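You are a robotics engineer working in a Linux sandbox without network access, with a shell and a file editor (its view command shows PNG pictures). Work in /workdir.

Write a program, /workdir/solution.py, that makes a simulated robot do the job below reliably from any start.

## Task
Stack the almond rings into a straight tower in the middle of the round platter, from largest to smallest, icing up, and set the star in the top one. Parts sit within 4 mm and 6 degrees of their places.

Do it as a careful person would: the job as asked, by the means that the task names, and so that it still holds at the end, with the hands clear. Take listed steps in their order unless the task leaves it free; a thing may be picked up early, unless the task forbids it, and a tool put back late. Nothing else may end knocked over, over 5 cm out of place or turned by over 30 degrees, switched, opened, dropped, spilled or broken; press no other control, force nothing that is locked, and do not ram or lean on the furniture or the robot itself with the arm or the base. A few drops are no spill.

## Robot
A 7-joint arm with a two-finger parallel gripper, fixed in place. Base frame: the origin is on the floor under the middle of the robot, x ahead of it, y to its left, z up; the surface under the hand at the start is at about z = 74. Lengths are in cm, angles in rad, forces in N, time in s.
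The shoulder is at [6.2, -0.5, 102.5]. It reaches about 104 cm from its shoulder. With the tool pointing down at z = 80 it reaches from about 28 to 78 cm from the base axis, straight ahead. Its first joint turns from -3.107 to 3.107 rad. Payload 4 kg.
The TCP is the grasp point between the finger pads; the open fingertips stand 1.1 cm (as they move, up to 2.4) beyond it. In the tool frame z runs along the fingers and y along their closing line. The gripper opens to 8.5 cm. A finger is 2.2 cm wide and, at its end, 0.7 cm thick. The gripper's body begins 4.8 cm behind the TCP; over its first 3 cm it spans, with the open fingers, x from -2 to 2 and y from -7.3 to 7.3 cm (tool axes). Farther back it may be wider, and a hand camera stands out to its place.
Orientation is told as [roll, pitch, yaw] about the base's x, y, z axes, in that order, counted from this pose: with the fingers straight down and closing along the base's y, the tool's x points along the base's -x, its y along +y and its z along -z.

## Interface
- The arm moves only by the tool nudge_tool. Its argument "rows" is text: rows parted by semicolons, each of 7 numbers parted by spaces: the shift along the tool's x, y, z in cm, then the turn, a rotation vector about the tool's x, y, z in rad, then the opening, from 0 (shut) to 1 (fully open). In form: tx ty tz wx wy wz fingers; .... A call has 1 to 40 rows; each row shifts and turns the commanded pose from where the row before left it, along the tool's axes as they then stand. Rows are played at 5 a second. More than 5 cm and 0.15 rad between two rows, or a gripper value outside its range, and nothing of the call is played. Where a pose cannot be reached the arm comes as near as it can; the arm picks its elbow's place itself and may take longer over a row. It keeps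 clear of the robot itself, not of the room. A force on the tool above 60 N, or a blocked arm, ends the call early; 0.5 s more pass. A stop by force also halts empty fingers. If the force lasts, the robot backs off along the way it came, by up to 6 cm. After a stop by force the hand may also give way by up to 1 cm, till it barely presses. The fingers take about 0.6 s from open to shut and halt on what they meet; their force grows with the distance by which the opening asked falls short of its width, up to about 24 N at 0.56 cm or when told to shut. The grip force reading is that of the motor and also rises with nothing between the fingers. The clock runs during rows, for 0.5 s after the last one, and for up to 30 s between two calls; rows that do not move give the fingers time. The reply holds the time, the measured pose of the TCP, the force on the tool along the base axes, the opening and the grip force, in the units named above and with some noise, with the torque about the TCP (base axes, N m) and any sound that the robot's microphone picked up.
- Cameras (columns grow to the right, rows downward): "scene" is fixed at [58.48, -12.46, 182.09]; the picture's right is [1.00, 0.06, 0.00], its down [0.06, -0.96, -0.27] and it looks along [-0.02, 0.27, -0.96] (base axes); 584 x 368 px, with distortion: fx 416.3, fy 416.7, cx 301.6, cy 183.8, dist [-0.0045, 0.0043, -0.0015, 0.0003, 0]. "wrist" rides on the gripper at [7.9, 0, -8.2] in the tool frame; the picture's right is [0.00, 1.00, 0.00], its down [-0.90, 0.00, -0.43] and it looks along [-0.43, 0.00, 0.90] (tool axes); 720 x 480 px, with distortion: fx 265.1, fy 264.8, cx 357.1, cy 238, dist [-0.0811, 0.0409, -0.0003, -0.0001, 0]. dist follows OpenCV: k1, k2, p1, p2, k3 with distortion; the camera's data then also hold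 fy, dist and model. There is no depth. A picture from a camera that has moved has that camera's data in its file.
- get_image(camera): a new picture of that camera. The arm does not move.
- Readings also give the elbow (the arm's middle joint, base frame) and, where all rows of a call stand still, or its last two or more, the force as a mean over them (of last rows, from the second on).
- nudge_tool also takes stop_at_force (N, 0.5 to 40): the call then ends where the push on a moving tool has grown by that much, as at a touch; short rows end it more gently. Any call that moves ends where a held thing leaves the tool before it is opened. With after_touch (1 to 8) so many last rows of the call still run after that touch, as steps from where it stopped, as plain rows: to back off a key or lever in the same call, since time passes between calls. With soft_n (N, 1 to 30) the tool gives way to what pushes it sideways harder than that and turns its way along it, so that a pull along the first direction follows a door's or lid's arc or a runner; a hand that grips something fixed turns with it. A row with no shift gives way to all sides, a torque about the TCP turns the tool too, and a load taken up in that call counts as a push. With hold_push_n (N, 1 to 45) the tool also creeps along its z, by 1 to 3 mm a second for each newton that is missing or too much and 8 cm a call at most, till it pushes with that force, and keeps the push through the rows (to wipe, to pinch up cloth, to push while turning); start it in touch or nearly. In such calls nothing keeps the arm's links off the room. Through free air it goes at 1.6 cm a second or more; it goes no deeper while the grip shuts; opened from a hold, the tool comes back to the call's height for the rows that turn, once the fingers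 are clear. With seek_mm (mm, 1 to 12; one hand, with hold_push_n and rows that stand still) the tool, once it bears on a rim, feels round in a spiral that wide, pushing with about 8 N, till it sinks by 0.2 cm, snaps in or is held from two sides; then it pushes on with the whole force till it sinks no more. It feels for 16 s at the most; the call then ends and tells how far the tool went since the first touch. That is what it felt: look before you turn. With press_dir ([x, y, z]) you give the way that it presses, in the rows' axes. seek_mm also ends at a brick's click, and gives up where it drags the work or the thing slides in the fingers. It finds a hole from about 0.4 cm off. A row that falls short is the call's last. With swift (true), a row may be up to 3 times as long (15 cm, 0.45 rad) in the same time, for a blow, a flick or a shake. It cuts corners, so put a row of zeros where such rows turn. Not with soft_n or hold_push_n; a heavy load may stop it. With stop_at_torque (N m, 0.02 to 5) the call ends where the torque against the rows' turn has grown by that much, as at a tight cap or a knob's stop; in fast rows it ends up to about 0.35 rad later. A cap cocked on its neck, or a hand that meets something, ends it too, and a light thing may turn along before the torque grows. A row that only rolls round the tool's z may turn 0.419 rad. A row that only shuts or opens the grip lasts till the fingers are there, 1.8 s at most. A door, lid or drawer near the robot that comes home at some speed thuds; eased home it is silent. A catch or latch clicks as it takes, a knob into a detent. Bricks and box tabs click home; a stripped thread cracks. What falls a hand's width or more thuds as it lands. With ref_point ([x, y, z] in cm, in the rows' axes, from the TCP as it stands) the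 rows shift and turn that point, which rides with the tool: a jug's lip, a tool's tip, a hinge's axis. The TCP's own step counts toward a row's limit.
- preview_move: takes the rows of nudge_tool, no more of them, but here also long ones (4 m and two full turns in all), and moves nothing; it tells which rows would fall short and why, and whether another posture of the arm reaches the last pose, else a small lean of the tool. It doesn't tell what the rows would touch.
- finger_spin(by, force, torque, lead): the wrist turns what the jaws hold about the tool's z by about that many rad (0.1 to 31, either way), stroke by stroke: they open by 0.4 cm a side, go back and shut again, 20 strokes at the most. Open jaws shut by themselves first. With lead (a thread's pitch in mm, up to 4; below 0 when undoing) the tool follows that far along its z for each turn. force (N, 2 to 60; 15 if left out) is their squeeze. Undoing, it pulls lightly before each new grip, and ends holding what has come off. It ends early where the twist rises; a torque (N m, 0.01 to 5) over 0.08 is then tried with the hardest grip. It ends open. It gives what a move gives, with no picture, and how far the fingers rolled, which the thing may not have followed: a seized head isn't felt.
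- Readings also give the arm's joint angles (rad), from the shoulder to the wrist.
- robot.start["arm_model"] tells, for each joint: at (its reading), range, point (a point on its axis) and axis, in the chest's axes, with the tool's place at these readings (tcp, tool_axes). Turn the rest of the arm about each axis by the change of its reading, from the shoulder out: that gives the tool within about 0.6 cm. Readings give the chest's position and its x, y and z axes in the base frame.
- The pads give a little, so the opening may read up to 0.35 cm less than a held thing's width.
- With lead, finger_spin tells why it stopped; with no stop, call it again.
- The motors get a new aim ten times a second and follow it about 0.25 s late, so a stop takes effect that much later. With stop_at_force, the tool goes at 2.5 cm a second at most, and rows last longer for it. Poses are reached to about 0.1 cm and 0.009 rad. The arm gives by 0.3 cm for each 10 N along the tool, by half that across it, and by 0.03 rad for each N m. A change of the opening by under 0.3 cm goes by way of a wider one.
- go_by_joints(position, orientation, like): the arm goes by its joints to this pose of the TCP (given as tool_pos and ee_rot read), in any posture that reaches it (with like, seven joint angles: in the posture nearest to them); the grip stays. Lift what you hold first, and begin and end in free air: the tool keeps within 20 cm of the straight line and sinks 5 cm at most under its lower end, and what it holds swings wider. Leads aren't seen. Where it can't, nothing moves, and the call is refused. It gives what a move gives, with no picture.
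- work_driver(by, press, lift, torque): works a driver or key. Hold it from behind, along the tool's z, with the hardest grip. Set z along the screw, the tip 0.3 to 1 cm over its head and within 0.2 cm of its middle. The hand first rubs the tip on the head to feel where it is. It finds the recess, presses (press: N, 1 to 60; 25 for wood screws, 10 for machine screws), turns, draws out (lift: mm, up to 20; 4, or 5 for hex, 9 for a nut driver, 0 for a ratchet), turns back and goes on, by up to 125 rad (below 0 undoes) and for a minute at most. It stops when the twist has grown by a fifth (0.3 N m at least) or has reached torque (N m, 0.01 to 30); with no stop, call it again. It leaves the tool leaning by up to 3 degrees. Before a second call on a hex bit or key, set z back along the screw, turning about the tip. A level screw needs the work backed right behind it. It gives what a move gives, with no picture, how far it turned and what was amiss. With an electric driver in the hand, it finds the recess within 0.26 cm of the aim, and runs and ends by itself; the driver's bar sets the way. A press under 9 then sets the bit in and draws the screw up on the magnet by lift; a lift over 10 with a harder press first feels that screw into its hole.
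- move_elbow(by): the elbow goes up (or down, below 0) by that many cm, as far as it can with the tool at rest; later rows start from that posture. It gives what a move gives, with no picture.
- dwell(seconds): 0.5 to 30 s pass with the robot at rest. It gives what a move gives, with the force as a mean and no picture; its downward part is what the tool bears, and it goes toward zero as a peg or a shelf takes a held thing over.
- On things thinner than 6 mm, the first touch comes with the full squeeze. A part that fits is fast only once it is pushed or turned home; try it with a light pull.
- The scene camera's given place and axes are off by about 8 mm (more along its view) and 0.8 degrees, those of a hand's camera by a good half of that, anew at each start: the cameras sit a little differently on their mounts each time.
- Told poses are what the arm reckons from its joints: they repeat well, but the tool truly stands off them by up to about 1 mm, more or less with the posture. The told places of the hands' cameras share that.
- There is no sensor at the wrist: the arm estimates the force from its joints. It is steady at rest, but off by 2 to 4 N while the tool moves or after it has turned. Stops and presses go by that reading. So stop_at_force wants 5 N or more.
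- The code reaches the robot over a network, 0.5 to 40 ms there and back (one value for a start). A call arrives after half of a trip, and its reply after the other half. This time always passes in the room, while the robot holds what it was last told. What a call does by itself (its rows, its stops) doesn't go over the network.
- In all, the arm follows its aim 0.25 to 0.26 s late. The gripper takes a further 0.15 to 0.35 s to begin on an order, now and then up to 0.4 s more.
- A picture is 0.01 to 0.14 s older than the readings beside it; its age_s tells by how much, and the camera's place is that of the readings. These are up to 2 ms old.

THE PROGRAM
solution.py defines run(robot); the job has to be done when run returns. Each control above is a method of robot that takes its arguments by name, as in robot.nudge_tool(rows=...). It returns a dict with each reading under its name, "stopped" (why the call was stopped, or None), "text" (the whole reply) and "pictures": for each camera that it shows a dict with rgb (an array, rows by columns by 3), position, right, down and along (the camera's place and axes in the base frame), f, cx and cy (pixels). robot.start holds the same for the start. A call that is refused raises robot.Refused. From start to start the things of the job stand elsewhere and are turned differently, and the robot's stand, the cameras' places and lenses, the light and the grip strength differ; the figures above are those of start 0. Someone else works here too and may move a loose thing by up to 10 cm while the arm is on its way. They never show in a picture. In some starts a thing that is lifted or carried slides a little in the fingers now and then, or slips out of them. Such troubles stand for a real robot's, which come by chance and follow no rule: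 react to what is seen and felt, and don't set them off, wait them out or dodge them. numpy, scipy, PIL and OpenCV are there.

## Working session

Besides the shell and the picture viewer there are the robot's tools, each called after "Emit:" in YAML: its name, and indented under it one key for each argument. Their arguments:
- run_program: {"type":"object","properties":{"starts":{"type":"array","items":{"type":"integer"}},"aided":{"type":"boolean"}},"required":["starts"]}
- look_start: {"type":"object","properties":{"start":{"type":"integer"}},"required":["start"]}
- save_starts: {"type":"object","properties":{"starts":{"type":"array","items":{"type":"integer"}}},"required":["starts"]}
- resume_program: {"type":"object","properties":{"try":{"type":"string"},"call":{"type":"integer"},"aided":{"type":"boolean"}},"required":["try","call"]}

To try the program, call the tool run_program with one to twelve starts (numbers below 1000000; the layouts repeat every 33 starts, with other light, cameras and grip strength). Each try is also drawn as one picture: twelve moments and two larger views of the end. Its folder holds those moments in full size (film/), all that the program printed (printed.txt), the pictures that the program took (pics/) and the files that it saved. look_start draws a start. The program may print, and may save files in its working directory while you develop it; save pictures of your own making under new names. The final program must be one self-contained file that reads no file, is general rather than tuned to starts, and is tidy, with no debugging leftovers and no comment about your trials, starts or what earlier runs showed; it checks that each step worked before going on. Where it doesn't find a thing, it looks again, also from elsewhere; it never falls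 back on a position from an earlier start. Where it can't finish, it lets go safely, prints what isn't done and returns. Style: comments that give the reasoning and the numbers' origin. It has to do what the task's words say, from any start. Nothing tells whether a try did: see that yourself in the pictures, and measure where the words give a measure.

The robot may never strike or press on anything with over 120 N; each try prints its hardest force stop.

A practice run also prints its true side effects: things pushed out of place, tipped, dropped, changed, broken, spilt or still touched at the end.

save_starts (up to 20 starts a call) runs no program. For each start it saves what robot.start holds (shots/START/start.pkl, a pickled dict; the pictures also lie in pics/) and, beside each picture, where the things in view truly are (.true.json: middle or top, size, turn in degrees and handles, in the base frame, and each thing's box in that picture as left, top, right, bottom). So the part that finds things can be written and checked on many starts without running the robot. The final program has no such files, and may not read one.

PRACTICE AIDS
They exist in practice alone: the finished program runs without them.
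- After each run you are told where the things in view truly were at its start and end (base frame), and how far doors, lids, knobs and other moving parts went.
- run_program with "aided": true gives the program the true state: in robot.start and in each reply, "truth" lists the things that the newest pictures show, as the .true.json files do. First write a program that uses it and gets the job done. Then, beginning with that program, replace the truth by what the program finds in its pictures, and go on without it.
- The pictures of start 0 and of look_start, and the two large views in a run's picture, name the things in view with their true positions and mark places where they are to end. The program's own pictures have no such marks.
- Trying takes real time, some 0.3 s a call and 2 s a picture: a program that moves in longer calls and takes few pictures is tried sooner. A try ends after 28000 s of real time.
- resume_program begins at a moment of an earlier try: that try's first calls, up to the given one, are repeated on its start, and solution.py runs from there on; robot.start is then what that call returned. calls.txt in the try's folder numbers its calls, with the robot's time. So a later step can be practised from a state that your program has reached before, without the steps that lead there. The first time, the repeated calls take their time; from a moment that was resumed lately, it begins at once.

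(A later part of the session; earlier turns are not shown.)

```bash
cd /workdir && sed -n 1,370p dev/p2_job.py
```

```text
# ---- The hand and the arm ----

FULL_OPENING = 8.5
HALF_FINGER = 1.1           # half a finger's width
UPPER_ARM, FOREARM, HAND_LENGTH = 42.1, 31.4, 31.0      # by the arm's model; the hand from wrist joint to TCP
WRIST_RANGE = (26.0, 71.0)  # from the shoulder: 2 cm inside what the elbow allows
# The wrist's joints end at 3.05, 2.04 and 3.05; the place that the elbow takes uses up some of that.
MOST_TWIST, MOST_BEND = 2.3, 1.85
GUARD = 10                  # N; in motion the force estimate is off by up to 4
TOLD_AXES = [-1, 1, -1]     # signs of the tool's axes where roll, pitch and yaw read zero
FALLEN = 0.45               # a part tilted more than this is laid down upright first, and gripped anew

# The width that the pads meet, and the opening with which they come down.
Jaws = namedtuple("Jaws", "width opening")


def hand_axes(heading, lean=0.0):
    """Tool axes with the camera toward `heading` and the fingers leaning that way from straight down."""
    x = way(heading) * np.cos(lean) + UP * np.sin(lean)
    z = way(heading) * np.sin(lean) - UP * np.cos(lean)
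    return np.stack([x, np.cross(z, x), z], 1)


def fingertips(width):
    """How far they stand beyond the TCP. They swing on links of 5.7 cm: 1.1 when open, 2.4 when shut."""
    return np.sqrt(5.7 ** 2 - (width / 2 - 0.6) ** 2) - 3.29


def hand_balls(width):
    """Balls that cover the hand with some room to spare: 0.3 cm at the fingertips, 1 to 2 farther back."""
    tip, side = fingertips(width), width / 2
    half = [[-0.6, side + 0.35, tip - 0.7, 0.75], [0.6, side + 0.35, tip - 0.7, 0.75],
            [0, side + 1.0, tip - 3.4, 2.0], [0, side + 1.5, -4.0, 2.8],    # a finger's links
            [0, 4.0, -8.0, 4.5], [7.9, 2.0, -8.2, 4.0]]                     # body, camera
    wrist = [[0, 0, -back, 6.0] for back in (15, 23, HAND_LENGTH)]
    return np.vstack([half, np.multiply(half, [1, -1, 1, 1]), wrist])


def lowest_point(tool, balls):
    return (tool.place(balls[:, :3])[:, 2] - balls[:, 3]).min()


def upright_lean(in_hand):
    """How the hand has to lean for a part, held in this pose, to be upright."""
    return np.arctan2(in_hand.R[0, 2], -in_hand.R[2, 2])


def jaws_for(part, pose):
    if part == STAR:
        # A fallen star may be rolled any way, which to a grip across its collar is all the same.
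        return Jaws(2 * COLLAR_RADIUS, 5.5) if pose.tilt() > FALLEN else Jaws(PLATE_THICK, 3.5)
    if part > FULL_OPENING - 1:
        # Too wide for the hand, so its wall is pinched. A ring nested in it leaves a gap of 2.1 cm.
        return Jaws(RING_WALL, 3.0)
    return Jaws(part, min(part + 1.4, FULL_OPENING))


def grips(part, pose, bearing):
    """Tool poses that grip a part, which lies at this bearing from the shoulder."""
    width, fallen = jaws_for(part, pose).width, pose.tilt() > FALLEN
    # The hand comes at a ring's upper face and follows a tilt, unless that is within the noise.
    face = pose * FLIP if part != STAR and pose.tilt() > np.pi / 2 else pose
    frame = Pose(pose.p, turn(-face.righting() * (face.tilt() > 0.05)))
    if width == PLATE_THICK:
        headings = np.arctan2(pose.R[1, 0], pose.R[0, 0]) + np.array([0, np.pi])
    else:
        headings = bearing + np.arange(-3.0, 3.21, 0.2)
    # Beyond 1 rad a finger no longer fits into a ring.
    least, most = (-0.35, 0.6) if not fallen else (-2.5, 2.5) if part == STAR else (-1.0, 1.0)
    for heading, lean in product(headings, np.arange(least, most + 0.01, 0.05)):
        axes = hand_axes(heading, lean)
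        if part == STAR:
            # On the plate, a leaning finger's corner still clears the collar.
            tips = UP * COLLAR_THICK / 2 + 0.6 * axes[:, 2] if fallen else UP * (COLLAR_THICK + 0.9)
        else:
            # The lowest corner stays 2 mm over the ring's underside. Of a leaning pad, only the
            # stretch that reaches past the ring's bulge grips, so that stretch is centred.
            slope = max(abs(np.tan(lean)), 1e-3)
            middle = (min(2 * HALF_FINGER, 0.45 / slope) - 0.45 * slope) / 2
            tips = (UP * (0.2 - RING_THICK / 2 + HALF_FINGER * abs(np.sin(lean)))
                    + way(heading) * np.sign(lean) * (HALF_FINGER * np.cos(lean) - middle))
        for aside in np.array([1, -1]) * (part - RING_WALL) / 2 if width == RING_WALL else [0]:
            yield frame * Pose(tips + axes[:, 1] * aside - axes[:, 2] * fingertips(width), axes)


def rows_between(first, second):
    """A move's length in rows, a tenth under the most that a row may do (5 cm, 0.15 rad)."""
    return max(np.linalg.norm(second.p - first.p) / 4.5, np.linalg.norm(turn_between(first.R, second.R)) / 0.135)


class Arm:
    """Turns poses in the base frame into the relative rows that the robot takes."""

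    def __init__(self, robot):
        self.robot = robot
        start = robot.start
        self.note(start)
        self.aim = self.tool
        self.opening = min(self.width, FULL_OPENING)
        self.shoulder = start["chest position"] + np.dot(start["arm_model"]["point"][1], start["chest axes"])

    def note(self, reply):
        self.tool = Pose(reply["tool_pos"], Rotation.from_euler("xyz", reply["ee_rot"]).as_matrix() * TOLD_AXES)
        self.width = reply["gripper_width"]
        self.last_joint = reply["joint angles"][-1]

    def bearing(self, point):
        return np.arctan2(point[1] - self.shoulder[1], point[0] - self.shoulder[0])

    def twist(self, tool):
        """The camera's heading against the arm's bearing, which is about the last joint's angle."""
        return wrap(np.arctan2(tool.R[0, 1], -tool.R[1, 1]) - self.bearing(tool.p))

    def reaches(self, tool):
        """Whether the arm, elbow up, takes this pose with room left in its joints."""
        wrist = tool.p - HAND_LENGTH * tool.R[:, 2]
        span = np.linalg.norm(wrist - self.shoulder)
        if not WRIST_RANGE[0] < span < WRIST_RANGE[1]:
            return False
        steeper = np.arccos((span ** 2 + FOREARM ** 2 - UPPER_ARM ** 2) / (2 * span * FOREARM))
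        forearm = hand_axes(self.bearing(wrist), np.arccos((self.shoulder[2] - wrist[2]) / span) - steeper)
        axes = forearm.T @ tool.R
        twists = [np.arctan2(axes[1, 2], -axes[0, 2]), np.arctan2(axes[2, 1], axes[2, 0]), self.twist(tool)]
        return axes[2, 2] > np.cos(MOST_BEND) and np.abs(twists).max() < MOST_TWIST

    def play(self, poses, **options):
        """One row for each pose. False if the robot stopped short."""
        for first in range(0, len(poses), 40):
            rows = []
            for pose in poses[first:first + 40]:
                step = self.aim.inverse() * pose
                numbers = [*step.p, *turn_between(np.eye(3), step.R), self.opening / FULL_OPENING]
                rows.append(" ".join(f"{number:.5f}" for number in numbers))
                self.aim = pose
            reply = self.robot.nudge_tool(rows="; ".join(rows), **options)
            self.note(reply)
            # A row that falls short ends the call too, with no reason given.
            if reply["stopped"] or rows_between(self.aim, self.tool) > 0.35:
                self.aim = self.tool
                return False
        # Summed rows drift, and a reading carries up to 1.5 mm of the joints' sticking: within that,
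        # each is trusted by half.
        self.aim = self.aim.toward(self.tool, 0.5 if np.linalg.norm(self.aim.p - self.tool.p) < 0.2 else 1.0)
        return True

    def straighten(self):
        """Take the plain posture, elbow up, well above the table.

        The arm may start with its shoulder turned back to front. Rows can't undo that, and would
        soon run the first joint into its end.
        """
        here = self.bearing(self.tool.p)
        for radius, turned in product((40, 34, 46), (0, 0.4, -0.4)):
            bearing = here + turned
            position = self.shoulder + radius * way(bearing) + UP * 5
            orientation = Rotation.from_matrix(hand_axes(bearing) * TOLD_AXES).as_euler("xyz")
            try:
                self.note(self.robot.go_by_joints(position=position.tolist(), orientation=orientation.tolist(),
                                                  like=[float(bearing), 0.3, 0, 1.5, 0, 1.3, 0]))
            except self.robot.Refused:
                continue
            self.aim = self.tool
            return

    def follow(self, path, pace=1.0, **options):
        """Go through these poses, starting and ending gently, with rows of `pace` times full length."""
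        path = [self.aim] + path
        marks = np.cumsum([0] + [rows_between(a, b) + 1e-6 for a, b in zip(path, path[1:])])
        # The eased speed peaks at 1.5 times its mean.
        t = np.linspace(0, 1, int(np.ceil(1.5 * marks[-1] / pace)) + 1)[1:]
        places = np.interp((3 - 2 * t) * t * t * marks[-1], marks, np.arange(len(path)))
        legs = np.minimum(places.astype(int), len(path) - 2)
        poses = [path[leg].toward(path[leg + 1], place - leg) for leg, place in zip(legs, places)]
        return self.play(poses + poses[-1:], **options)    # the last row lets the arm settle

    def glide(self, goal):
        return self.follow([goal], 0.6)

    def feel(self, goal, force=GUARD):
        """Go straight to the goal in short rows, or until something is touched."""
        return self.follow([goal], 0.13, stop_at_force=force)

    def rise(self, height):
        """Go straight up; where the arm is stretched out, as far as it can."""
        goals = [self.aim.moved(UP * height * share) for share in (1.0, 0.75, 0.5)]
        return self.glide(next(filter(self.reaches, goals), goals[-1]))

    def set_fingers(self, opening):
        self.opening = opening
        self.play([self.aim])

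    def route(self, goal):
        """Poses on the straight line to the goal, turning the way round that the last joint allows."""
        start = self.aim
        twist = self.last_joint + wrap(self.twist(start) - self.last_joint)
        spin = UP * (self.twist(goal) - twist + wrap(self.bearing(goal.p) - self.bearing(start.p)))
        unspun = goal.moved(0, -spin)
        return [start.toward(unspun, t).moved(0, spin * t) for t in np.linspace(0, 1, 41)]


# ---- The job ----

HOVER = 6.0         # over the grip: the whole part is in sight, and the fingers clear the standing star
CARRY_GAP = 3.0     # over the tower: enough for a ring that has slid 1 cm and droops by as much
OFF_CENTRE, OFF_LEVEL = 0.28, 0.07      # the task's 4 mm and 6 degrees, less the error of measuring
ATTEMPTS = 10       # for each part


class Unfinished(Exception):
    """The job can't be taken further."""


def name(part):
    return "the star" if part == STAR else f"the {part} cm ring"


def crowding(balls, obstacles):
    """How far in all these balls, coming from above, would cut into the obstacles."""
    apart = balls[:, None, :3] - obstacles[:, :3]
    apart[..., 2] = np.maximum(apart[..., 2], 0)
    return (balls[:, None, 3] + obstacles[:, 3] - np.linalg.norm(apart, axis=2)).max(1, initial=0).sum()


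class Job:
    def __init__(self, robot):
        self.robot = robot
        self.arm = Arm(robot)
        self.mount = Pose()         # the hand camera's true pose against its told one
        self.eye = self.arm.tool.inverse() * View(robot.start["pictures"]["wrist"], self.mount).told
        self.board_z = TABLE_Z + BOARD_THICK
        self.platter = None         # the middle of its top
        self.bench = None           # on the board under the platter's first place, y toward the card
        self.tower = {}             # part: pose, from the bottom up
        self.loose = {}             # part: pose where it was last seen
        self.held = None            # the part in the hand
        self.in_hand = None         # its pose in the tool frame
        self.jaws = None            # for the latest grip
        self.star_match = STAR_POSSIBLE
        self.failed_grips = []      # where a finger was at grips that came to nothing
        self.attempts = Counter()
        self.doubted = set()
        self.searches = 0

    # -- Keeping clear of things --

    def obstacles(self, but=None):
        balls = [pose.place_balls(body_balls(part)) for part, pose in {**self.loose, **self.tower}.items()
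                 if part != but]
        if self.platter is not None:
            rim = self.platter + circle(48) * (PLATTER_RADIUS - 0.6) - UP * 0.6
            balls.append(np.c_[rim, np.full(len(rim), 0.6)])
        return np.vstack(balls + [np.zeros((0, 4))])

    def moving_balls(self):
        """The hand, at the wider of its present and ordered opening, with what it holds."""
        balls = hand_balls(np.clip(self.arm.width, self.arm.opening, FULL_OPENING))
        return np.vstack([balls, self.in_hand.place_balls(body_balls(self.held))]) if self.held else balls

    def clears_card(self, balls):
        if self.bench is None:
            return True
        x, y, z = self.bench.inverse().place(balls[:, :3]).T
        room = (CARD_FOOT + CARD_SLOPE * z - y) / np.hypot(1, CARD_SLOPE) - balls[:, 3]
        return np.all((room > 0) | (np.abs(x) > CARD_REACH))

    def easiest(self, options, balls, but=None):
        """Of (tool pose, cost) options, the one within reach that is cheapest and has the most room."""
        arm, obstacles = self.arm, self.obstacles(but)
        best, least = None, np.inf
        for tool, cost in sorted(options, key=lambda option: option[1]):
            if cost > least:
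                break
            placed = tool.place_balls(balls)
            if arm.reaches(tool) and self.clears_card(placed):
                cost += 0.2 * abs(arm.twist(tool)) + 0.02 * rows_between(arm.aim, tool) + 5 * crowding(placed, obstacles)
                if cost < least:
                    best, least = tool, cost
        return best

    def travel(self, goal):
        """Go to the goal. A hand that leans far is half righted on the way, or its wrist would sweep wide."""
        ends = [self.arm.aim, goal] if rows_between(self.arm.aim, goal) > 2 else []
        stops = [end.moved(UP * 8, 0.7 * (end * FLIP).righting()) for end in ends if (end * FLIP).tilt() > 0.95]
        return all(self.cross_to(stop) for stop in stops + [goal])

    def cross_to(self, goal):
        """Go over whatever lies between, no higher than needed: a part may fall."""
        route, obstacles, moving = self.arm.route(goal), self.obstacles(), self.moving_balls()
        lowest = []
        for pose in route:
            balls = pose.place_balls(moving)
            bottoms = balls[:, 2] - balls[:, 3]
            # The arm lags and cuts corners, hence 3 cm of room at the sides and 1.5 above.
            near = level_distance(balls[:, None, :3], obstacles[:, :3]) < balls[:, None, 3] + obstacles[:, 3] + 3
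            tops = np.where(near, obstacles[:, 2] + obstacles[:, 3] + 1.5, 0).max(1, initial=0)
            # The star may have been moved anywhere on the board, so its height is always cleared.
            lowest.append(pose.p[2] + (np.maximum(tops, self.board_z + STAR_HEIGHT + 0.6) - bottoms).max())
        along = np.linspace(0, 4.5 * sum(map(rows_between, route, route[1:])), len(route))
        ramps = (np.array(lowest) - 1.5 * np.abs(along - along[:, None])).max(1)
        path = [pose.moved(UP * max(z - pose.p[2], 0)) for pose, z in zip(route, ramps)]
        return self.arm.follow(path + [goal])

    # -- Looking --

    def look(self):
        return View(self.robot.get_image(camera="wrist")["pictures"]["wrist"], self.mount)

    def look_at(self, point, distance, heading, lean=0.25):
        """A view of the point, with about this heading and lean; None if the arm can't get there."""
        options = []
        for turned, leaned in product(np.arange(-1.5, 1.6, 0.25), np.arange(-0.2, 0.95, 0.1)):
            axes = hand_axes(heading + turned, leaned)
            tool = Pose(point - axes @ self.eye.place(UP * distance), axes)
            options.append((tool, abs(turned) + 3 * abs(leaned - lean)))
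        goal = self.easiest(options, self.moving_balls())
        return self.look() if goal and self.travel(goal) else None

    def floors(self):
        return [self.board_z, self.board_z - BOARD_THICK]

    def survey(self, view):
        """Note where the parts in this view lie that aren't stacked yet."""
        sizes = [size for size in RINGS if size not in self.tower]
        self.loose.update(find_rings(view, sizes, self.board_z + RING_THICK / 2))
        star = find_star(view, self.floors())
        if star.match > min(self.star_match, STAR_LIKELY):
            self.loose[STAR], self.star_match = star.pose, star.match

    def measure(self, view, part, pose):
        """The part's pose if it is at or near the one given, else None."""
        if part == STAR:
            on_tower = pose.p[2] > self.board_z + 6
            fit = measure_star(view, pose.p, [self.seat(STAR)[2] - PEG_LENGTH] if on_tower else self.floors(), True)
            # On the tower much of its outline is lost against the dough, but nothing else there is gold.
            return fit.pose if fit.match > (STAR_POSSIBLE if on_tower else STAR_LIKELY) and fit.seen > 0.5 else None
        fit = measure_ring(view, part, pose)
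        return fit.pose if fit.match > LIKELY and fit.seen > 0.15 else None

    def examine(self, part):
        """Look from close by whether the part is where it is thought to be, and note what is about."""
        view, expected = self.look(), self.loose.pop(part)
        self.star_match = STAR_POSSIBLE if part == STAR else self.star_match
        self.survey(view)
        pose = self.measure(view, part, expected)
        if pose:
            self.loose[part] = pose

    def find_fallen(self, part, view):
        """The pose of a part that shows in this view but doesn't lie as it should, or None."""
        if part == STAR:
            fit = find_star(view, self.floors(), maybe_fallen=True)
            return fit.pose if fit.match > STAR_LIKELY else None
        pose = find_ring_at_tower(view, part, self.platter)
        if pose:
            return pose
        z = self.board_z + RING_THICK / 2
        rough = Bands([view.without(self.obstacles())], part, z).trace()
        # The rings printed on the card show along lines of sight that end behind its foot.
        if rough is None or not self.clears_card(np.r_[view.at_height(rough.p, z), 0][None]):
            return None
        views = [self.look_at(rough.p, 20, self.arm.bearing(rough.p) + turned, 0.0) for turned in (-1.6, 0, 1.6)]
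        views = [view for view in views if view]
        for view in views:
            self.survey(view)
        if part in self.loose or len(views) < 2:
            return self.loose.get(part)
        views = [view.without(self.obstacles()) for view in views]
        pose = Bands(views, part, z).trace()
```

```bash
cd /workdir && sed -n 371,730p dev/p2_job.py
```

```text
        return pose and settle_side(views, part, pose)

    def search(self, part, near):
        """Look from one place after another, beginning where the part was last, until it shows."""
        # Each search turns the hand differently, so that it hides and mistakes other things.
        self.searches += 1
        heading = np.arctan2(self.bench.R[1, 1], self.bench.R[0, 1]) + 0.4 * (self.searches % 3 - 1)
        # From 35 cm a view covers the board's depth and a good 50 cm of its length of 88.
        spots = [(x, -11, 35) for x in (0, -28, 28)] + [(x, y, 26) for y in (-20, 4) for x in (-44, -22, 0, 22, 44)]
        lookouts = [(self.bench.place(np.array([x, y, 0])), distance, heading) for x, y, distance in spots]
        if near is not None:
            # The tower hides what lies behind it, and a ring that leans on it shows its icing only outward.
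            side = np.arctan2(near[1] - self.platter[1], near[0] - self.platter[0])
            round_tower = [(self.platter + 17 * way(side + k), 22, heading) for k in (0, 1.2, -1.2, 2.4, -2.4)]
            lookouts = [(near, 24, heading), (near, 24, heading + 1.5)] + round_tower + lookouts
        for count, lookout in enumerate(lookouts):
            view = self.look_at(*lookout)
            if view is None:
                continue
            self.survey(view)
            # A part that wasn't seen before most likely just lies outside the first three views.
            if part not in self.loose and (near is not None or count > 2):
                pose = self.find_fallen(part, view)
                if pose:
                    self.loose[part] = pose
            if part in self.loose:
                return
        raise Unfinished(f"{name(part)} is nowhere to be seen")

    # -- The platter --

    def sight_platter(self):
        """Find the platter from above, trying first where the two cameras suggest it."""
        z = self.board_z + PLATTER_THICK
        views = [self.look(), View(self.robot.get_image(camera="scene")["pictures"]["scene"], Pose(), False)]
        hints = [point for _, point in sorted((spot_platter(view, z) for view in views), key=lambda pair: -pair[0])]
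        here = self.arm.bearing(self.arm.tool.p)
        hints += [self.arm.shoulder * [1, 1, 0] + 52 * way(here + k) + UP * z for k in (0, -0.7, 0.7)]
        for hint in hints:
            view = self.look_at(hint, 35, self.arm.bearing(hint))
            top = view and find_platter(view, z)
            if top is not None:
                self.platter = top
                return view
        raise Unfinished("the platter is nowhere to be seen")

    def touch_platter(self):
        """Its height, by a light touch in the middle; the noisy force may stop early, so two must agree."""
        arm = self.arm
        arm.opening = 0.0
        over = Pose(self.platter + UP * (fingertips(0) + 3), hand_axes(arm.bearing(self.platter)))
        heights = []
        for _ in range(6 if self.travel(over) else 0):
            if not arm.feel(over.moved(-UP * 6), 6):
                heights.append(arm.tool.p[2] - fingertips(0))
            arm.rise(1.0)
            if len(heights) > 1 and abs(heights[-1] - heights[-2]) < 0.1:
                return np.mean(heights[-2:])
        raise Unfinished("the platter can't be felt where it is seen")

    def set_up(self):
        """Find the platter and the lie of the board, and calibrate the hand camera on the platter."""
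        self.arm.straighten()
        for _ in range(4):
            view = self.sight_platter()
            if self.bench is None:
                back = board_bearing(view, self.board_z, self.arm.bearing(self.platter))
                self.bench = Pose([*self.platter[:2], self.board_z], turn(UP * (back - np.pi / 2)))
            self.platter = view.at_height(self.platter, self.touch_platter())
            self.arm.opening = FULL_OPENING
            # Turning the hand tells the camera's offset from the platter's place, two distances tell
            # its tilt from its offset, and a platter off to one side shows its roll.
            bearing, views = self.arm.bearing(self.platter), []
            for turned, distance, aside in ((-1.6, 19, -4), (0, 17, 6), (0, 30, -10), (1.6, 19, 4)):
                heading = bearing + turned
                views.append(self.look_at(self.platter + aside * way(heading + np.pi / 2), distance, heading, 0.0))
            mount, top, misfit = calibrate([view for view in views if view], self.platter)
            # A larger misfit (pixels) means that the platter was moved meanwhile.
            if all(views) and misfit < 0.6:
                self.mount, self.platter, self.board_z = mount, top, top[2] - PLATTER_THICK
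                return
        raise Unfinished("the camera can't be calibrated on the platter")

    def platter_stayed(self, view):
        """Check the platter's place; if it was moved, note the new one, the tower with it."""
        top = fit_platter(view, self.platter)
        if top is not None and level_distance(top, self.platter) < 0.25:
            return True
        for _ in range(3):
            rough = find_platter(view, self.platter[2])
            top = None if rough is None else fit_platter(view, view.at_height(rough, self.platter[2]))
            if top is not None:
                self.tower = {part: pose.moved(top - self.platter) for part, pose in self.tower.items()}
                self.platter = top
                return False
            self.arm.rise(7.0)
            view = self.look()
        raise Unfinished("the platter is no longer to be seen")

    # -- Stacking --

    def seat(self, part):
        """Where the part's frame belongs. The star's peg has to meet the top ring's own hole."""
        if part == STAR:
            return np.r_[self.tower[RINGS[-1]].p[:2], self.platter[2] + len(RINGS) * RING_THICK]
        return self.platter + UP * RING_THICK * (RINGS.index(part) + 0.5)

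    def in_place(self, part, pose):
        seat = self.seat(part)
        return level_distance(pose.p, seat) < OFF_CENTRE and abs(pose.p[2] - seat[2]) < 0.5 and pose.tilt() < OFF_LEVEL

    def plan_grip(self, part):
        pose = self.loose[part]
        width, opening = jaws_for(part, pose)
        hand, floor = hand_balls(width), min(self.board_z, underside(part, pose)) - 0.1
        options = []
        for tool in grips(part, pose, self.arm.bearing(pose.p)):
            if lowest_point(tool, hand) > floor and self.arm.reaches(tool.moved(UP * HOVER)):
                tips = tool.place(UP * fingertips(width))
                finger = tool.place(np.array([0, width / 2, 0]))
                repeats = sum(np.linalg.norm(finger - failed) < 1.5 for failed in self.failed_grips)
                # The hand should lean little, now and when the part is upright; it can't lean far to
                # the side where its camera would hang below it. A tilted ring's high side has room under it.
                lean = upright_lean(tool.inverse() * pose)
                cost = 3 * (tool * FLIP).tilt() ** 2 + 4 * abs(lean) + 8 * (lean < -0.6)
                options.append((tool, cost + 0.4 * repeats - 0.8 * min(tips[2] - pose.p[2], 1)))
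        return self.easiest(options, hand_balls(opening), part)

    def approach(self, part):
        """Bring the hand over the part, until it is seen from there at the place where it was expected."""
        last = self.arm.tool.p * [1, 1, 0] + UP * self.board_z if self.attempts[part] > 1 else None
        for _ in range(ATTEMPTS):
            sought = part not in self.loose
            if sought:
                self.search(part, last)
            pose, grip = self.loose[part], self.plan_grip(part)
            last = pose.p
            if grip is None:
                del self.loose[part]
                continue
            self.arm.opening = jaws_for(part, pose).opening
            # A fallen ring shows no icing from over the grip, so what the search has just measured stands.
            if sought and part != STAR and pose.tilt() > FALLEN:
                return
            self.travel(grip.moved(UP * HOVER))
            self.examine(part)
            if part in self.loose and np.linalg.norm(self.loose[part].p - last) < 0.6 and self.plan_grip(part):
                return
        raise Unfinished(f"the hand can't get at {name(part)}")

    def holding(self):
        """Whether the pads still meet the part; they give, and a ring's wall is uneven, by 0.35 cm."""
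        if self.held and abs(self.arm.width - self.jaws.width) > 0.6:
            self.held = None
        return self.held is not None

    def pick(self, part):
        """Grip the part and lift it. True if it came along."""
        arm, pose, grip = self.arm, self.loose[part], self.plan_grip(part)
        self.jaws = jaws_for(part, pose)
        arm.opening = self.jaws.opening
        # On a tilted part the last stretch runs along the fingers, so that they pass its sides.
        path = [grip * Pose(-UP * 2.5), grip] if pose.tilt() > 0.05 else [grip]
        if not self.travel(path[0].moved(UP * (grip.p[2] + HOVER - path[0].p[2]))):
            return False
        all(arm.feel(goal) for goal in path)
        if np.linalg.norm(arm.tool.p - grip.p) < 0.4:
            self.held, self.in_hand = part, arm.tool.inverse() * pose
            if self.jaws.width != RING_WALL:
                self.in_hand.p[1] = 0       # the pads centre it
            arm.set_fingers(0.0)
            if self.holding() and arm.rise(HOVER) and self.holding():
                del self.loose[part]
                return True
        self.failed_grips.append(grip.place(np.array([0, self.jaws.width / 2, 0])))
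        self.let_go(2.5 * (pose.tilt() > FALLEN))
        return False

    def let_go(self, back_out=0.0):
        """Open and rise, after drawing the fingers back that far from a part that would hang on them."""
        self.held = None
        self.arm.set_fingers(self.jaws.opening)
        if back_out:
            self.arm.glide(self.arm.aim * Pose(-UP * back_out))
        self.arm.rise(HOVER)

    def look_in_hand(self):
        """Measure the held part, which may have slid; returns the view of what lies beyond it."""
        view, expected = self.look(), self.arm.tool * self.in_hand
        if self.held == STAR:
            fit = match_star(view, [expected.moved(-UP * slid) for slid in (0, 0.3, 0.6, 0.9)], 0, PINCHED, 4)
            pose = fit.pose if fit.match > STAR_POSSIBLE else expected
        else:
            pose = self.measure(view, self.held, expected) or expected
        self.in_hand = self.arm.tool.inverse() * pose
        return view.without(pose.place_balls(body_balls(self.held)))

    def carry(self, point):
        """Bring the held part over the point, upright and spun as suits the arm. True if it arrived."""
        gap = CARRY_GAP + (PEG_LENGTH if self.held == STAR else 0)
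        options = []
        for spin in np.arange(24) * np.pi / 12:
            tool = Pose(point + UP * gap, self.bench.R @ turn(UP * spin)) * self.in_hand.inverse()
            if self.arm.reaches(tool.moved(-UP * gap)):
                # The card shows the star facing the front.
                options.append((tool, 3 * abs(np.sin(spin)) if self.held == STAR else 0))
        goal = self.easiest(options, self.moving_balls())
        return goal is not None and self.travel(goal) and self.holding()

    def upright_at(self, point):
        """The tool pose that has the held part upright at the point, by the least turn from now."""
        pose = self.arm.tool * self.in_hand
        return pose.moved(point - pose.p, pose.righting()) * self.in_hand.inverse()

    def set_down(self, point):
        """Lower the held part to the point and let go. True unless it was lost or met something early."""
        arm, part = self.arm, self.held
        gap = 0.7 + (PEG_LENGTH if part == STAR else 0)
        # Measured again just over its place, where little is left that could go wrong.
        if not (arm.feel(self.upright_at(point + UP * gap)) and self.holding()):
            return False
        self.look_in_hand()
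        arm.glide(self.upright_at(point + UP * gap))
        goal = self.upright_at(point + UP * 0.03)
        arm.feel(goal)
        if not self.holding() or arm.tool.p[2] - goal.p[2] > 0.45:
            return False
        self.loose[part] = arm.tool * self.in_hand
        self.let_go()
        return True

    def plan_laying(self, back_out):
        """The tool pose that has the held part on a free patch of the board, as upright as it can be."""
        part, obstacles, hand = self.held, self.obstacles(), hand_balls(self.jaws.opening)
        radius = PLATE_OUTER if part == STAR else part / 2
        # Well inside the board, which reaches 21 cm in front of the platter's middle and 12 behind.
        spots = self.bench.place(np.array([[x, y, 0] for x in range(-33, 34, 3) for y in range(-12, 4, 3)]))
        spots[:, 2] = self.board_z
        room = np.minimum((level_distance(spots[:, None], obstacles[:, :3]) - obstacles[:, 3]).min(1),
                          level_distance(spots, self.platter) - PLATTER_RADIUS) - radius
        costs = level_distance(spots, self.arm.shoulder) / 30 - 2 * np.minimum(room, 3)
        # The hand leans till it is almost level, or to the other side till its camera nears the board.
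        leans = np.unique(np.clip(upright_lean(self.in_hand), -0.55, np.arange(1.05, 1.5, 0.1)))
        options = []
        for heading, lean in product(np.arange(24) * np.pi / 12, leans):
            tool = Pose(R=hand_axes(heading, lean))
            pose = tool * self.in_hand
            # A part that stands aslant falls about its foot, and should then lie on the spot.
            middle = pose.R[:, 2] * radius * np.tan(min(pose.tilt(), np.pi / 2) / 2)
            tool = tool.moved(np.r_[(middle - pose.p)[:2], -underside(part, pose)])
            drop = max(-lowest_point(tool, hand), 0)
            for k in np.argsort(costs)[:40]:
                goal = tool.moved(spots[k] + UP * drop)
                if self.arm.reaches(goal * Pose(-UP * back_out)):
                    options.append((goal, costs[k] + 8 * pose.tilt() + drop))
        return self.easiest(options, np.vstack([hand, hand - [0, 0, back_out, 0]]))

    def put_aside(self):
        """Lay the held part on the board. A ring held upside down is set on edge so as to fall icing up."""
        arm, part = self.arm, self.held
        # A ring that falls toward the hand needs 0.7 of its width to get past the fingers.
        back_out = 0.7 * part if part != STAR and abs(upright_lean(self.in_hand)) > 1.6 else 0.0
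        goal = self.plan_laying(back_out)
        if not (goal and self.travel(goal.moved(UP * CARRY_GAP))):
            # Wherever the arm is stuck, the part is at least lowered till it touches.
            goal = arm.aim.moved(UP * (self.board_z - underside(part, arm.aim * self.in_hand)))
        if self.holding():
            arm.feel(goal)
            pose = arm.tool * self.in_hand
            self.loose[part] = Pose([*pose.p[:2], self.board_z - underside(part, Pose())])
        self.let_go(back_out * self.holding())

    def top_stayed(self, view):
        """Check the tower's top ring; one that is off its place, or isn't seen, counts as loose again."""
        if not self.tower:
            return True
        top = list(self.tower)[-1]
        for rise in (0, 7):
            # The held part may hide it, but not from higher up: the camera is 8 cm to the side.
            if rise:
                self.arm.rise(rise)
                view = self.look_in_hand()
            pose = self.measure(view, top, self.tower[top])
            if pose and level_distance(pose.p, self.tower[top].p) < OFF_CENTRE:
                return True
        # With the hand empty it is seen better, so what was found then isn't doubted a second time.
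        if top in self.doubted:
            return True
        self.doubted.add(top)
        self.loose[top] = pose or self.tower[top]
        del self.tower[top]
        return False

    def deliver(self, part):
        """Take the held part to the tower and set it down. True if it was let go there."""
        for _ in range(4):
            if not self.carry(self.seat(part)):
                break
            view = self.look_in_hand()
            if not self.platter_stayed(view):
                continue
            if not self.top_stayed(view):
                break
            if self.set_down(self.seat(part)):
                return True
            if not self.holding():
                break
        if self.holding():
            self.put_aside()
        else:
            self.let_go()
        return False

    def advance(self, part):
        """One attempt to bring the part to its place. It joins the tower only once it is seen there."""
        self.attempts[part] += 1
        if self.attempts[part] > ATTEMPTS:
            raise Unfinished(f"{name(part)} wouldn't stay in the hand or in its place")
        self.approach(part)
        pose = self.loose[part]
        if not self.in_place(part, pose):
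            if not self.pick(part):
                return
            if pose.tilt() > FALLEN:
                self.put_aside()
                return
            if not self.deliver(part):
                return
            self.examine(part)
        if part in self.loose and self.in_place(part, self.loose[part]):
            self.tower[part] = self.loose.pop(part)

    def withdraw(self):
        """Leave the hand empty and well above everything."""
        if self.holding():
            self.put_aside()
        self.arm.rise(5.0)


def run(robot):
    job = Job(robot)
    try:
        try:
            job.set_up()
            while len(job.tower) < len(PARTS):
                job.advance(PARTS[len(job.tower)])
        finally:
            job.withdraw()
    except (Unfinished, robot.Refused) as reason:
        print(f"Stopped: {reason}.")
    missing = [name(part) for part in PARTS if part not in job.tower]
    print("Not in place: " + ", ".join(missing) + "." if missing else "All rings and the star are in place.")
```

```bash
cd /workdir && cat dev/drill.py dev/chaos.py dev/harness.py dev/rp.py dev/fake.py dev/ed.py
```

```text
# ===== drill: turn rings over and topple the star on purpose, then recover =====
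_rng=np.random.default_rng()
def _truth(j,part,tag):
    j.robot.get_image(camera='scene'); j.robot.get_image(camera='wrist'); t=_T.get(3.8 if part==STAR else part)
    _say('TRUE',tag,part,t and t['centre'],t and t['tilt']); return t and t['tilt']
def _recover(j,part):
    for i in range(5):
        j.attempts[part]=2; j.approach(part); p=j.loose[part]
        if p.tilt()<FALLEN: return i
        if j.pick(part): j.put_aside()
        _truth(j,part,'after righting')
    return 9
def run(robot):
    j=Job(_Robot(robot)); out=[]
    try:
        j.set_up()
        for part in DRILL(_rng):
            j.attempts[part]=1; j.approach(part)
            if part==STAR:
                if not j.pick(part): continue
                a=j.arm; spot=j.bench.place(np.array([_rng.uniform(-8,8),_rng.uniform(-16,-12),0]))
                j.travel(Pose(spot+UP*_rng.uniform(6,8),hand_axes(a.bearing(spot)+_rng.uniform(-1.5,1.5),_rng.uniform(.4,.8)))); j.let_go()
            else:
                j.loose[part]=j.loose[part]*FLIP
                if not j.pick(part): continue
                j.put_aside(); j.loose.pop(part,None)
            t=_truth(j,part,'upset'); n=_recover(j,part); out.append((part,t,n,_truth(j,part,'end')))
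    except Exception: _say(_tb.format_exc()); print(_tb.format_exc()[-500:])
    _pk.dump(_S.get('pics'),open('pics.pkl','wb')); print(out)


# ===== chaos: open the fingers somewhere along a lift or carry =====
_rng=np.random.default_rng(); _dropped=Counter()
_carry=Job.carry; _play=Arm.play
def carry(self,point):
    if CHAOS(self.held,_dropped[self.held]) and self.held not in self.tower and point[2]>self.platter[2]+.3:
        _dropped[self.held]+=1; _S['drop']=self.held
    return _carry(self,point)
def play(self,poses,**o):
    part=_S.pop('drop',None)
    if part is None: return _play(self,poses,**o)
    poses=poses[:40]; k=int(_rng.integers(0,len(poses)-1)); rows=[]; aim=self.aim; _S['at']=poses[min(k+1,len(poses)-1)].p-_S['job'].platter
    for i,pose in enumerate(poses):
        st=aim.inverse()*pose; aim=pose
        rows.append(' '.join('%.5f'%v for v in [*st.p,*turn_between(np.eye(3),st.R),0 if i<k else min(1,(_S["job"].jaws.width+1.1)/8.5)]))
    self.aim=aim; self.note(self.robot.nudge_tool(rows=';'.join(rows),swift=False)); self.aim=self.tool
    self.robot.get_image(camera='scene'); self.robot.get_image(camera='wrist')
    t=_T[3.8 if part==STAR else part]
    _say('DROP',part,'k',k,len(poses),'at r%.0f z%.0f'%(np.hypot(*_S['at'][:2]),_S['at'][2]),'-> r%.1f z%.1f tilt %s'%(level_distance(np.array(t['centre']),_S['job'].platter),t['centre'][2],t['tilt']))
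    _S['job'].held=None
    return False
Job.carry=carry; Arm.play=play


# ===== dev harness =====
import time as _time, traceback as _tb, pickle as _pk
_log=open('log.txt','w'); _T={}; _S={}
def _say(*a): print(*a,file=_log,flush=True)
def _f(x):
    if isinstance(x,Fit): return 'Fit(%s m%.2f s%.2f)'%(_f(x.pose),x.match,x.seen)
    if isinstance(x,Pose): return 'P(%.2f %.2f %.2f t%.1f)'%(*x.p,np.degrees(x.tilt()))
    if isinstance(x,np.ndarray): return str(np.round(x,2).tolist()) if x.size<9 else '[..]'
    if isinstance(x,(float,np.floating)): return '%.2f'%x
    if isinstance(x,View): return 'V%s'%getattr(x,'n','')
    if isinstance(x,dict): return '{'+' '.join('%s'%k for k in x)+'}'
    if isinstance(x,(tuple,list)): return '('+' '.join(_f(y) for y in x)+')' if len(x)<6 else '(..)'
    if isinstance(x,(Job,Arm,Bands)): return ''
    return str(x)
def _err(part,pose):
    t=_T.get(3.8 if part==STAR else part)
    if t is None or pose is None: return ''
    c=np.array(t['centre'],float)-(pose.R[:,2]*1.4 if part==STAR else 0)
    return 'ERR %s truetilt %s'%(_f(pose.p-c),t['tilt'])
_depth=[0]
def _wrap(owner,nm,extra=None,pre=False):
    fn=owner[nm] if isinstance(owner,dict) else getattr(owner,nm)
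    def w(*a,**k):
        if pre: _say(' '*_depth[0]+'>'+nm,*[_f(x) for x in a])
        _depth[0]+=1; t=_time.process_time()
        try: r=fn(*a,**k)
        finally: _depth[0]-=1
        _say(' '*_depth[0]+nm,*([] if pre else [_f(x) for x in a]),'->',_f(r),extra(a,r) if extra else '','%.1fs'%(_time.process_time()-t))
        return r
    if isinstance(owner,dict): owner[nm]=w
    else: setattr(owner,nm,w)
G=globals()
_wrap(G,'measure_ring',lambda a,r:_err(a[1],r.pose)); _wrap(G,'find_ring_at_tower',lambda a,r:_err(a[1],r)); _wrap(G,'settle_side',lambda a,r:_err(a[1],r)); _wrap(Bands,'trace',lambda a,r:_err(a[0].size,r))
_wrap(G,'find_rings',lambda a,r:' '.join('BAD%s'%d for d,p in r.items() if d in _T and np.linalg.norm(p.p-_T[d]['centre'])>.8))
_wrap(G,'find_star',lambda a,r:_err(STAR,r.pose)); _wrap(G,'find_platter'); _wrap(G,'measure_star',lambda a,r:_err(STAR,r.pose)); _wrap(G,'board_bearing')
_ms=match_star
def match_star(view,g,spread,st,tries=3):
    r=_ms(view,g,spread,st,tries)
    if len(g)<10: _say(' '*_depth[0]+'match_star',_f(view),_f(r),_err(STAR,r.pose))
    return r
_wrap(G,'calibrate',lambda a,r:str(np.round(turn_between(np.eye(3),r[0].R),4))+' %.3f '%r[2]+_err(18.,Pose(r[1]-UP*.6)))
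_wrap(G,'fit_platter',lambda a,r:'' if r is None else _err(18.,Pose(r-UP*.6)))
for _n in ('advance','search','pick','deliver','put_aside','set_down'): _wrap(Job,_n,pre=True)
_wrap(Job,'plan_laying',lambda a,r:r and 'lean %.2f twist %.2f tilt %.0f'%((r*FLIP).tilt(),a[0].arm.twist(r),np.degrees((r*a[0].in_hand).tilt())))
_wrap(Job,'plan_grip',lambda a,r:r and 'lean %.2f twist %.2f up %.2f'%((r*FLIP).tilt(),a[0].arm.twist(r),upright_lean(r.inverse()*a[0].loose[a[1]])))
for _n in ('touch_platter','platter_stayed','top_stayed'): _wrap(Job,_n)
class _Robot:
    def __init__(s,rb): s.rb=rb; s.start=rb.start; s.Refused=rb.Refused; s.n=0; s.calls=0
    def nudge_tool(s,**k):
        r=s.rb.nudge_tool(**k); s.calls+=1; a=_S['job'].arm; p=np.array(r['tool_pos'])
        _say(' '*_depth[0]+'#%d'%s.calls,'rows',k['rows'].count(';')+1,'G' if len(k)>1 else '','t',r['time'],_f(p),'e',_f(p-a.aim.p),'w',r['gripper_width'],'J',np.round(r['joint angles'],1).tolist(),'STOP '+r['stopped'][:70]+str(r['contact_force']) if r['stopped'] else '',
             'SOUND '+r['text'] if 'thud' in r['text'] else '')
        return r
    def go_by_joints(s,**k):
        s.calls+=1
        try: r=s.rb.go_by_joints(**k)
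        except s.Refused as e: _say('REFUSED',e); raise
        _say('joints',np.round(s.start['joint angles'],1).tolist(),'->',np.round(r['joint angles'],1).tolist(),r['time'],r['stopped']); return r
    def get_image(s,camera):
        r=s.rb.get_image(camera=camera); s.calls+=1; s.n+=1
        for t in r.get('truth',[]): _T[t['size'][0]]=t
        return r
_look=Job.look
def look(self):
    v=_look(self); v.n=self.robot.calls
    _S.setdefault('pics',{})[v.n]=dict(tool=(self.arm.tool.p,self.arm.tool.R),k=self.robot.n,truth=dict(_T),mount=(self.mount.p,self.mount.R),width=self.arm.width); return v
Job.look=look
_init=Job.__init__
def init(self,rb): _S['job']=self; _init(self,rb)
Job.__init__=init
_run=run
def run(robot):
    try: _run(_Robot(robot))
    except Exception: _say(_tb.format_exc()); print(_tb.format_exc()[-600:])
    _pk.dump(_S.get('pics'),open('pics.pkl','wb')); j=_S['job']
    print('attempts',{k:v for k,v in j.attempts.items() if v>1},'searches',j.searches,'doubted',j.doubted,'cpu %.0f'%_time.process_time())
import sys,pickle,json,glob,os; sys.path.insert(0,'dev'); sys.path.insert(0,'.')
from p1_vision import *
def load(run,n):
    """view number n (call count) of a run with the harness"""
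    P=pickle.load(open(f'{run}/pics.pkl','rb')); e=P[n]
    fs=sorted(f for f in glob.glob(f'{run}/pics/*.png') if not os.path.basename(f).startswith('000'))
    f=fs[e['k']-1]; j=json.load(open(f[:-3]+'json')); j=j.get('camera',j)
    pic={k:(np.array(v) if isinstance(v,list) else v) for k,v in j.items()}; pic['rgb']=cv2.imread(f)[...,::-1].copy()
    return View(pic,Pose(*e['mount'])),e,f
def true_pose(e,part):
    t=e['truth'][3.8 if part==STAR else part]
    return Pose(np.array(t['centre'])-(UP*1.4 if part==STAR else 0),turn(UP*np.radians(t['yaw'])))
import sys,pickle,glob; sys.path.insert(0,'/workdir'); sys.path.insert(0,'/workdir/dev')
exec(open('/workdir/dev/p1_vision.py').read()+open('/workdir/dev/p2_job.py').read())
class RB:
    start=pickle.load(open(sorted(glob.glob('/workdir/shots/*/start.pkl'))[0],'rb'))
def job(platter,back):
    j=Job(RB()); j.platter=np.array(platter,float); j.bench=Pose([*platter[:2],75],turn(UP*(back-np.pi/2))); return j
class F:
    def __init__(s,p): s.p=p; s.s=open(p).read()
    def rep(s,a,b):
        assert s.s.count(a)==1,(s.s.count(a),a)
        s.s=s.s.replace(a,b); s.save()
    def between(s,a,b,new):
        i=s.s.index(a); j=s.s.index(b,i); s.s=s.s[:i]+new+s.s[j:]; s.save()
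    def save(s): open(s.p,'w').write(s.s)
V=F('/workdir/dev/p1_vision.py'); J=F('/workdir/dev/p2_job.py'); H=F('/workdir/dev/harness.py')
```

```bash
cd /workdir && ls runs | tail -8 && ls runs/013_start3 runs/013_start3/film | head -40 && grep -n -v '^ *#' runs/013_start3/log.txt | tail -70 | cut -c1-170
```

```text
010_start115
010_start116
011_start3
011_start36
012_start3
012_start37
013_start3
013_start37
runs/013_start3:
calls.txt
film
film.png
log.txt
pics
pics.pkl
printed.txt
solution.py

runs/013_start3/film:
00_0s.png
01_31s.png
02_65s.png
03_108s.png
04_144s.png
05_201s.png
06_279s.png
07_347s.png
08_481s.png
09_600s.png
10_668s.png
11_789s.png
557: trace  -> P(21.10 48.31 83.45 t74.5) ERR [-54.9, 36.51, 4.35] truetilt 78 0.5s
561: find_rings V276 (..) 75.56 -> {10.6 14.6 7.4}  2.4s
562:  measure_star V276 [-14.11, 57.16, 75.66] (74.96 73.96) False -> Fit(P(-13.15 57.15 76.16 t0.0) m0.37 s0.62) ERR [-49.95, 11.25, -0.04] truetilt 0 0.2s
563:  measure_star V276 [36.64, 46.41, 75.66] (74.96 73.96) False -> Fit(P(37.02 46.04 75.16 t0.0) m0.52 s0.38) ERR [0.22, 0.14, -1.04] truetilt 0 0.2s
564: find_star V276 (74.96 73.96) -> Fit(None m0.00 s0.00)  0.4s
565: find_rings V278 (..) 75.56 -> {14.6 12.2 7.4 9.0 5.0}  2.0s
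566:  measure_star V278 [37.34, 45.55, 75.66] (74.96 73.96) False -> Fit(P(36.72 45.99 76.16 t0.0) m0.75 s1.00) ERR [-0.08, 0.09, -0.04] truetilt 0 0.1s
567:  measure_star V278 [-6.66, 63.8, 75.66] (74.96 73.96) False -> Fit(P(-8.60 63.57 75.16 t0.0) m0.31 s0.23) ERR [-45.4, 17.67, -1.04] truetilt 0 0.2s
568: find_star V278 (74.96 73.96) -> Fit(P(36.72 45.99 76.16 t0.0) m0.75 s1.00) ERR [-0.08, 0.09, -0.04] truetilt 0 0.4s
569: find_rings V280 (..) 75.56 -> {7.4 14.6 10.6}  2.0s
570:  measure_star V280 [37.18, 45.65, 75.66] (74.96 73.96) False -> Fit(P(36.73 45.99 76.16 t0.1) m0.79 s1.00) ERR [-0.07, 0.09, -0.04] truetilt 0 0.1s
571: find_star V280 (74.96 73.96) -> Fit(P(36.73 45.99 76.16 t0.1) m0.79 s1.00) ERR [-0.07, 0.09, -0.04] truetilt 0 0.2s
572: trace  -> P(40.61 21.34 78.73 t70.4) ERR [-35.39, 9.54, -0.37] truetilt 78 1.0s
573: settle_side (V276 V278 V280) 8.20 P(40.61 21.34 78.73 t70.4) -> None  0.0s
575: find_rings V282 (..) 75.56 -> {9.8 12.2 9.0 5.0 13.0 5.8}  2.0s
576:  measure_star V282 [36.4, 46.33, 75.66] (74.96 73.96) False -> Fit(P(36.74 45.96 76.16 t0.2) m0.72 s1.00) ERR [-0.06, 0.06, -0.04] truetilt 0 0.2s
577: find_star V282 (74.96 73.96) -> Fit(P(36.74 45.96 76.16 t0.2) m0.72 s1.00) ERR [-0.06, 0.06, -0.04] truetilt 0 0.2s
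578: find_ring_at_tower V282 8.20 [57.56, 33.29, 76.16] -> None  5.1s
579: trace  -> P(81.90 37.85 77.54 t77.0) ERR [5.9, 26.05, -1.56] truetilt 78 0.6s
581: find_rings V284 (..) 75.56 -> {9.8 5.8}  2.3s
582: find_star V284 (74.96 73.96) -> Fit(None m0.00 s0.00)  0.0s
583: find_ring_at_tower V284 8.20 [57.56, 33.29, 76.16] -> None  3.9s
584: trace  -> P(49.37 18.59 79.70 t139.0) ERR [-26.63, 6.79, 0.6] truetilt 78 0.5s
588: find_rings V286 (..) 75.56 -> {13.8 6.6 9.8}  2.4s
589:  measure_star V286 [36.6, 46.29, 75.66] (74.96 73.96) False -> Fit(P(36.04 47.35 75.16 t0.0) m0.55 s0.42) ERR [-0.76, 1.45, -1.04] truetilt 0 0.1s
590:  measure_star V286 [18.35, 27.29, 75.66] (74.96 73.96) False -> Fit(P(16.34 27.95 75.16 t0.0) m0.32 s0.58) ERR [-20.46, -17.95, -1.04] truetilt 0 0.1s
591: find_star V286 (74.96 73.96) -> Fit(None m0.00 s0.00)  0.3s
592: find_rings V288 (..) 75.56 -> {13.8 6.6 9.0}  1.9s
593:  measure_star V288 [36.66, 46.28, 75.66] (74.96 73.96) False -> Fit(P(35.68 47.08 75.16 t0.0) m0.65 s0.43) ERR [-1.13, 1.18, -1.04] truetilt 0 0.2s
594:  measure_star V288 [21.16, 35.78, 75.66] (74.96 73.96) False -> Fit(P(20.97 35.78 76.16 t0.1) m0.27 s1.00) ERR [-15.83, -10.12, -0.04] truetilt 0 0.2s
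595: find_star V288 (74.96 73.96) -> Fit(P(20.97 35.78 76.16 t0.1) m0.27 s1.00) ERR [-15.83, -10.12, -0.04] truetilt 0 0.4s
596: find_rings V290 (..) 75.56 -> {9.8}  1.9s
597:  measure_star V290 [61.2, -6.5, 75.66] (74.96 73.96) False -> Fit(P(61.99 -6.55 75.16 t0.0) m0.29 s0.77) ERR [25.19, -52.45, -1.04] truetilt 0 0.2s
598:  measure_star V290 [57.7, -8.5, 75.66] (74.96 73.96) False -> Fit(P(57.93 -10.55 75.16 t0.0) m0.63 s0.37) ERR [21.13, -56.44, -1.04] truetilt 0 0.2s
599: find_star V290 (74.96 73.96) -> Fit(P(61.99 -6.55 75.16 t0.0) m0.29 s0.77) ERR [25.19, -52.45, -1.04] truetilt 0 0.5s
600: trace  -> P(36.04 24.68 77.28 t63.9) ERR [-39.96, 12.88, -1.82] truetilt 78 1.2s
601: settle_side (V286 V288 V290) 8.20 P(36.04 24.68 77.28 t63.9) -> None  0.0s
603: find_rings V292 (..) 75.56 -> {9.8 13.0 5.8}  2.4s
604: find_star V292 (74.96 73.96) -> Fit(None m0.00 s0.00)  0.0s
605: find_ring_at_tower V292 8.20 [57.56, 33.29, 76.16] -> None  0.3s
606: trace  -> P(86.32 -1.65 78.91 t93.3) ERR [10.32, -13.45, -0.19] truetilt 78 0.6s
610: find_rings V294 (..) 75.56 -> {5.8 11.4}  3.3s
611: find_star V294 (74.96 73.96) -> Fit(None m0.00 s0.00)  0.0s
612: find_rings V296 (..) 75.56 -> {13.0 5.8 9.8}  2.5s
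613:  measure_star V296 [91.41, -30.86, 75.66] (74.96 73.96) False -> Fit(P(90.67 -32.24 75.16 t0.0) m0.29 s0.32) ERR [53.87, -78.14, -1.04] truetilt 0 0.2s
614:  measure_star V296 [94.41, -28.11, 75.66] (74.96 73.96) False -> Fit(P(94.76 -28.16 75.16 t0.1) m0.29 s0.71) ERR [57.96, -74.06, -1.04] truetilt 0 0.3s
615: find_star V296 (74.96 73.96) -> Fit(P(94.76 -28.16 75.16 t0.1) m0.29 s0.71) ERR [57.96, -74.06, -1.04] truetilt 0 0.5s
616: find_rings V298 (..) 75.56 -> {13.0 13.8 5.8 6.6 9.8}  2.1s
617:  measure_star V298 [89.73, -30.88, 75.66] (74.96 73.96) False -> Fit(P(89.55 -30.50 76.16 t0.0) m0.31 s0.95) ERR [52.75, -76.4, -0.04] truetilt 0 0.2s
618:  measure_star V298 [92.73, -28.13, 75.66] (74.96 73.96) False -> Fit(P(92.68 -28.58 76.16 t0.0) m0.27 s0.92) ERR [55.88, -74.48, -0.04] truetilt 0 0.2s
619: find_star V298 (74.96 73.96) -> Fit(P(89.55 -30.50 76.16 t0.0) m0.31 s0.95) ERR [52.75, -76.4, -0.04] truetilt 0 0.4s
620: trace  -> P(75.94 12.54 77.55 t78.4) ERR [-0.06, 0.74, -1.55] truetilt 78 1.2s
621: settle_side (V294 V296 V298) 8.20 P(75.94 12.54 77.55 t78.4) -> None  0.0s
622:Traceback (most recent call last):
623:  File "solution.py", line 1591, in run
624:    t=_truth(j,part,'upset'); n=_recover(j,part); out.append((part,t,n,_truth(j,part,'end')))
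625:                                ~~~~~~~~^^^^^^^^
626:  File "solution.py", line 1572, in _recover
627:    j.attempts[part]=2; j.approach(part); p=j.loose[part]
628:                        ~~~~~~~~~~^^^^^^
629:  File "solution.py", line 1267, in approach
630:    self.search(part, last)
631:    ~~~~~~~~~~~^^^^^^^^^^^^
632:  File "solution.py", line 1512, in w
633:    try: r=fn(*a,**k)
634:           ~~^^^^^^^^
635:  File "solution.py", line 1160, in search
636:    raise Unfinished(f"{name(part)} is nowhere to be seen")
637:<run_path>.Unfinished: the 8.2 cm ring is nowhere to be seen
638:
```

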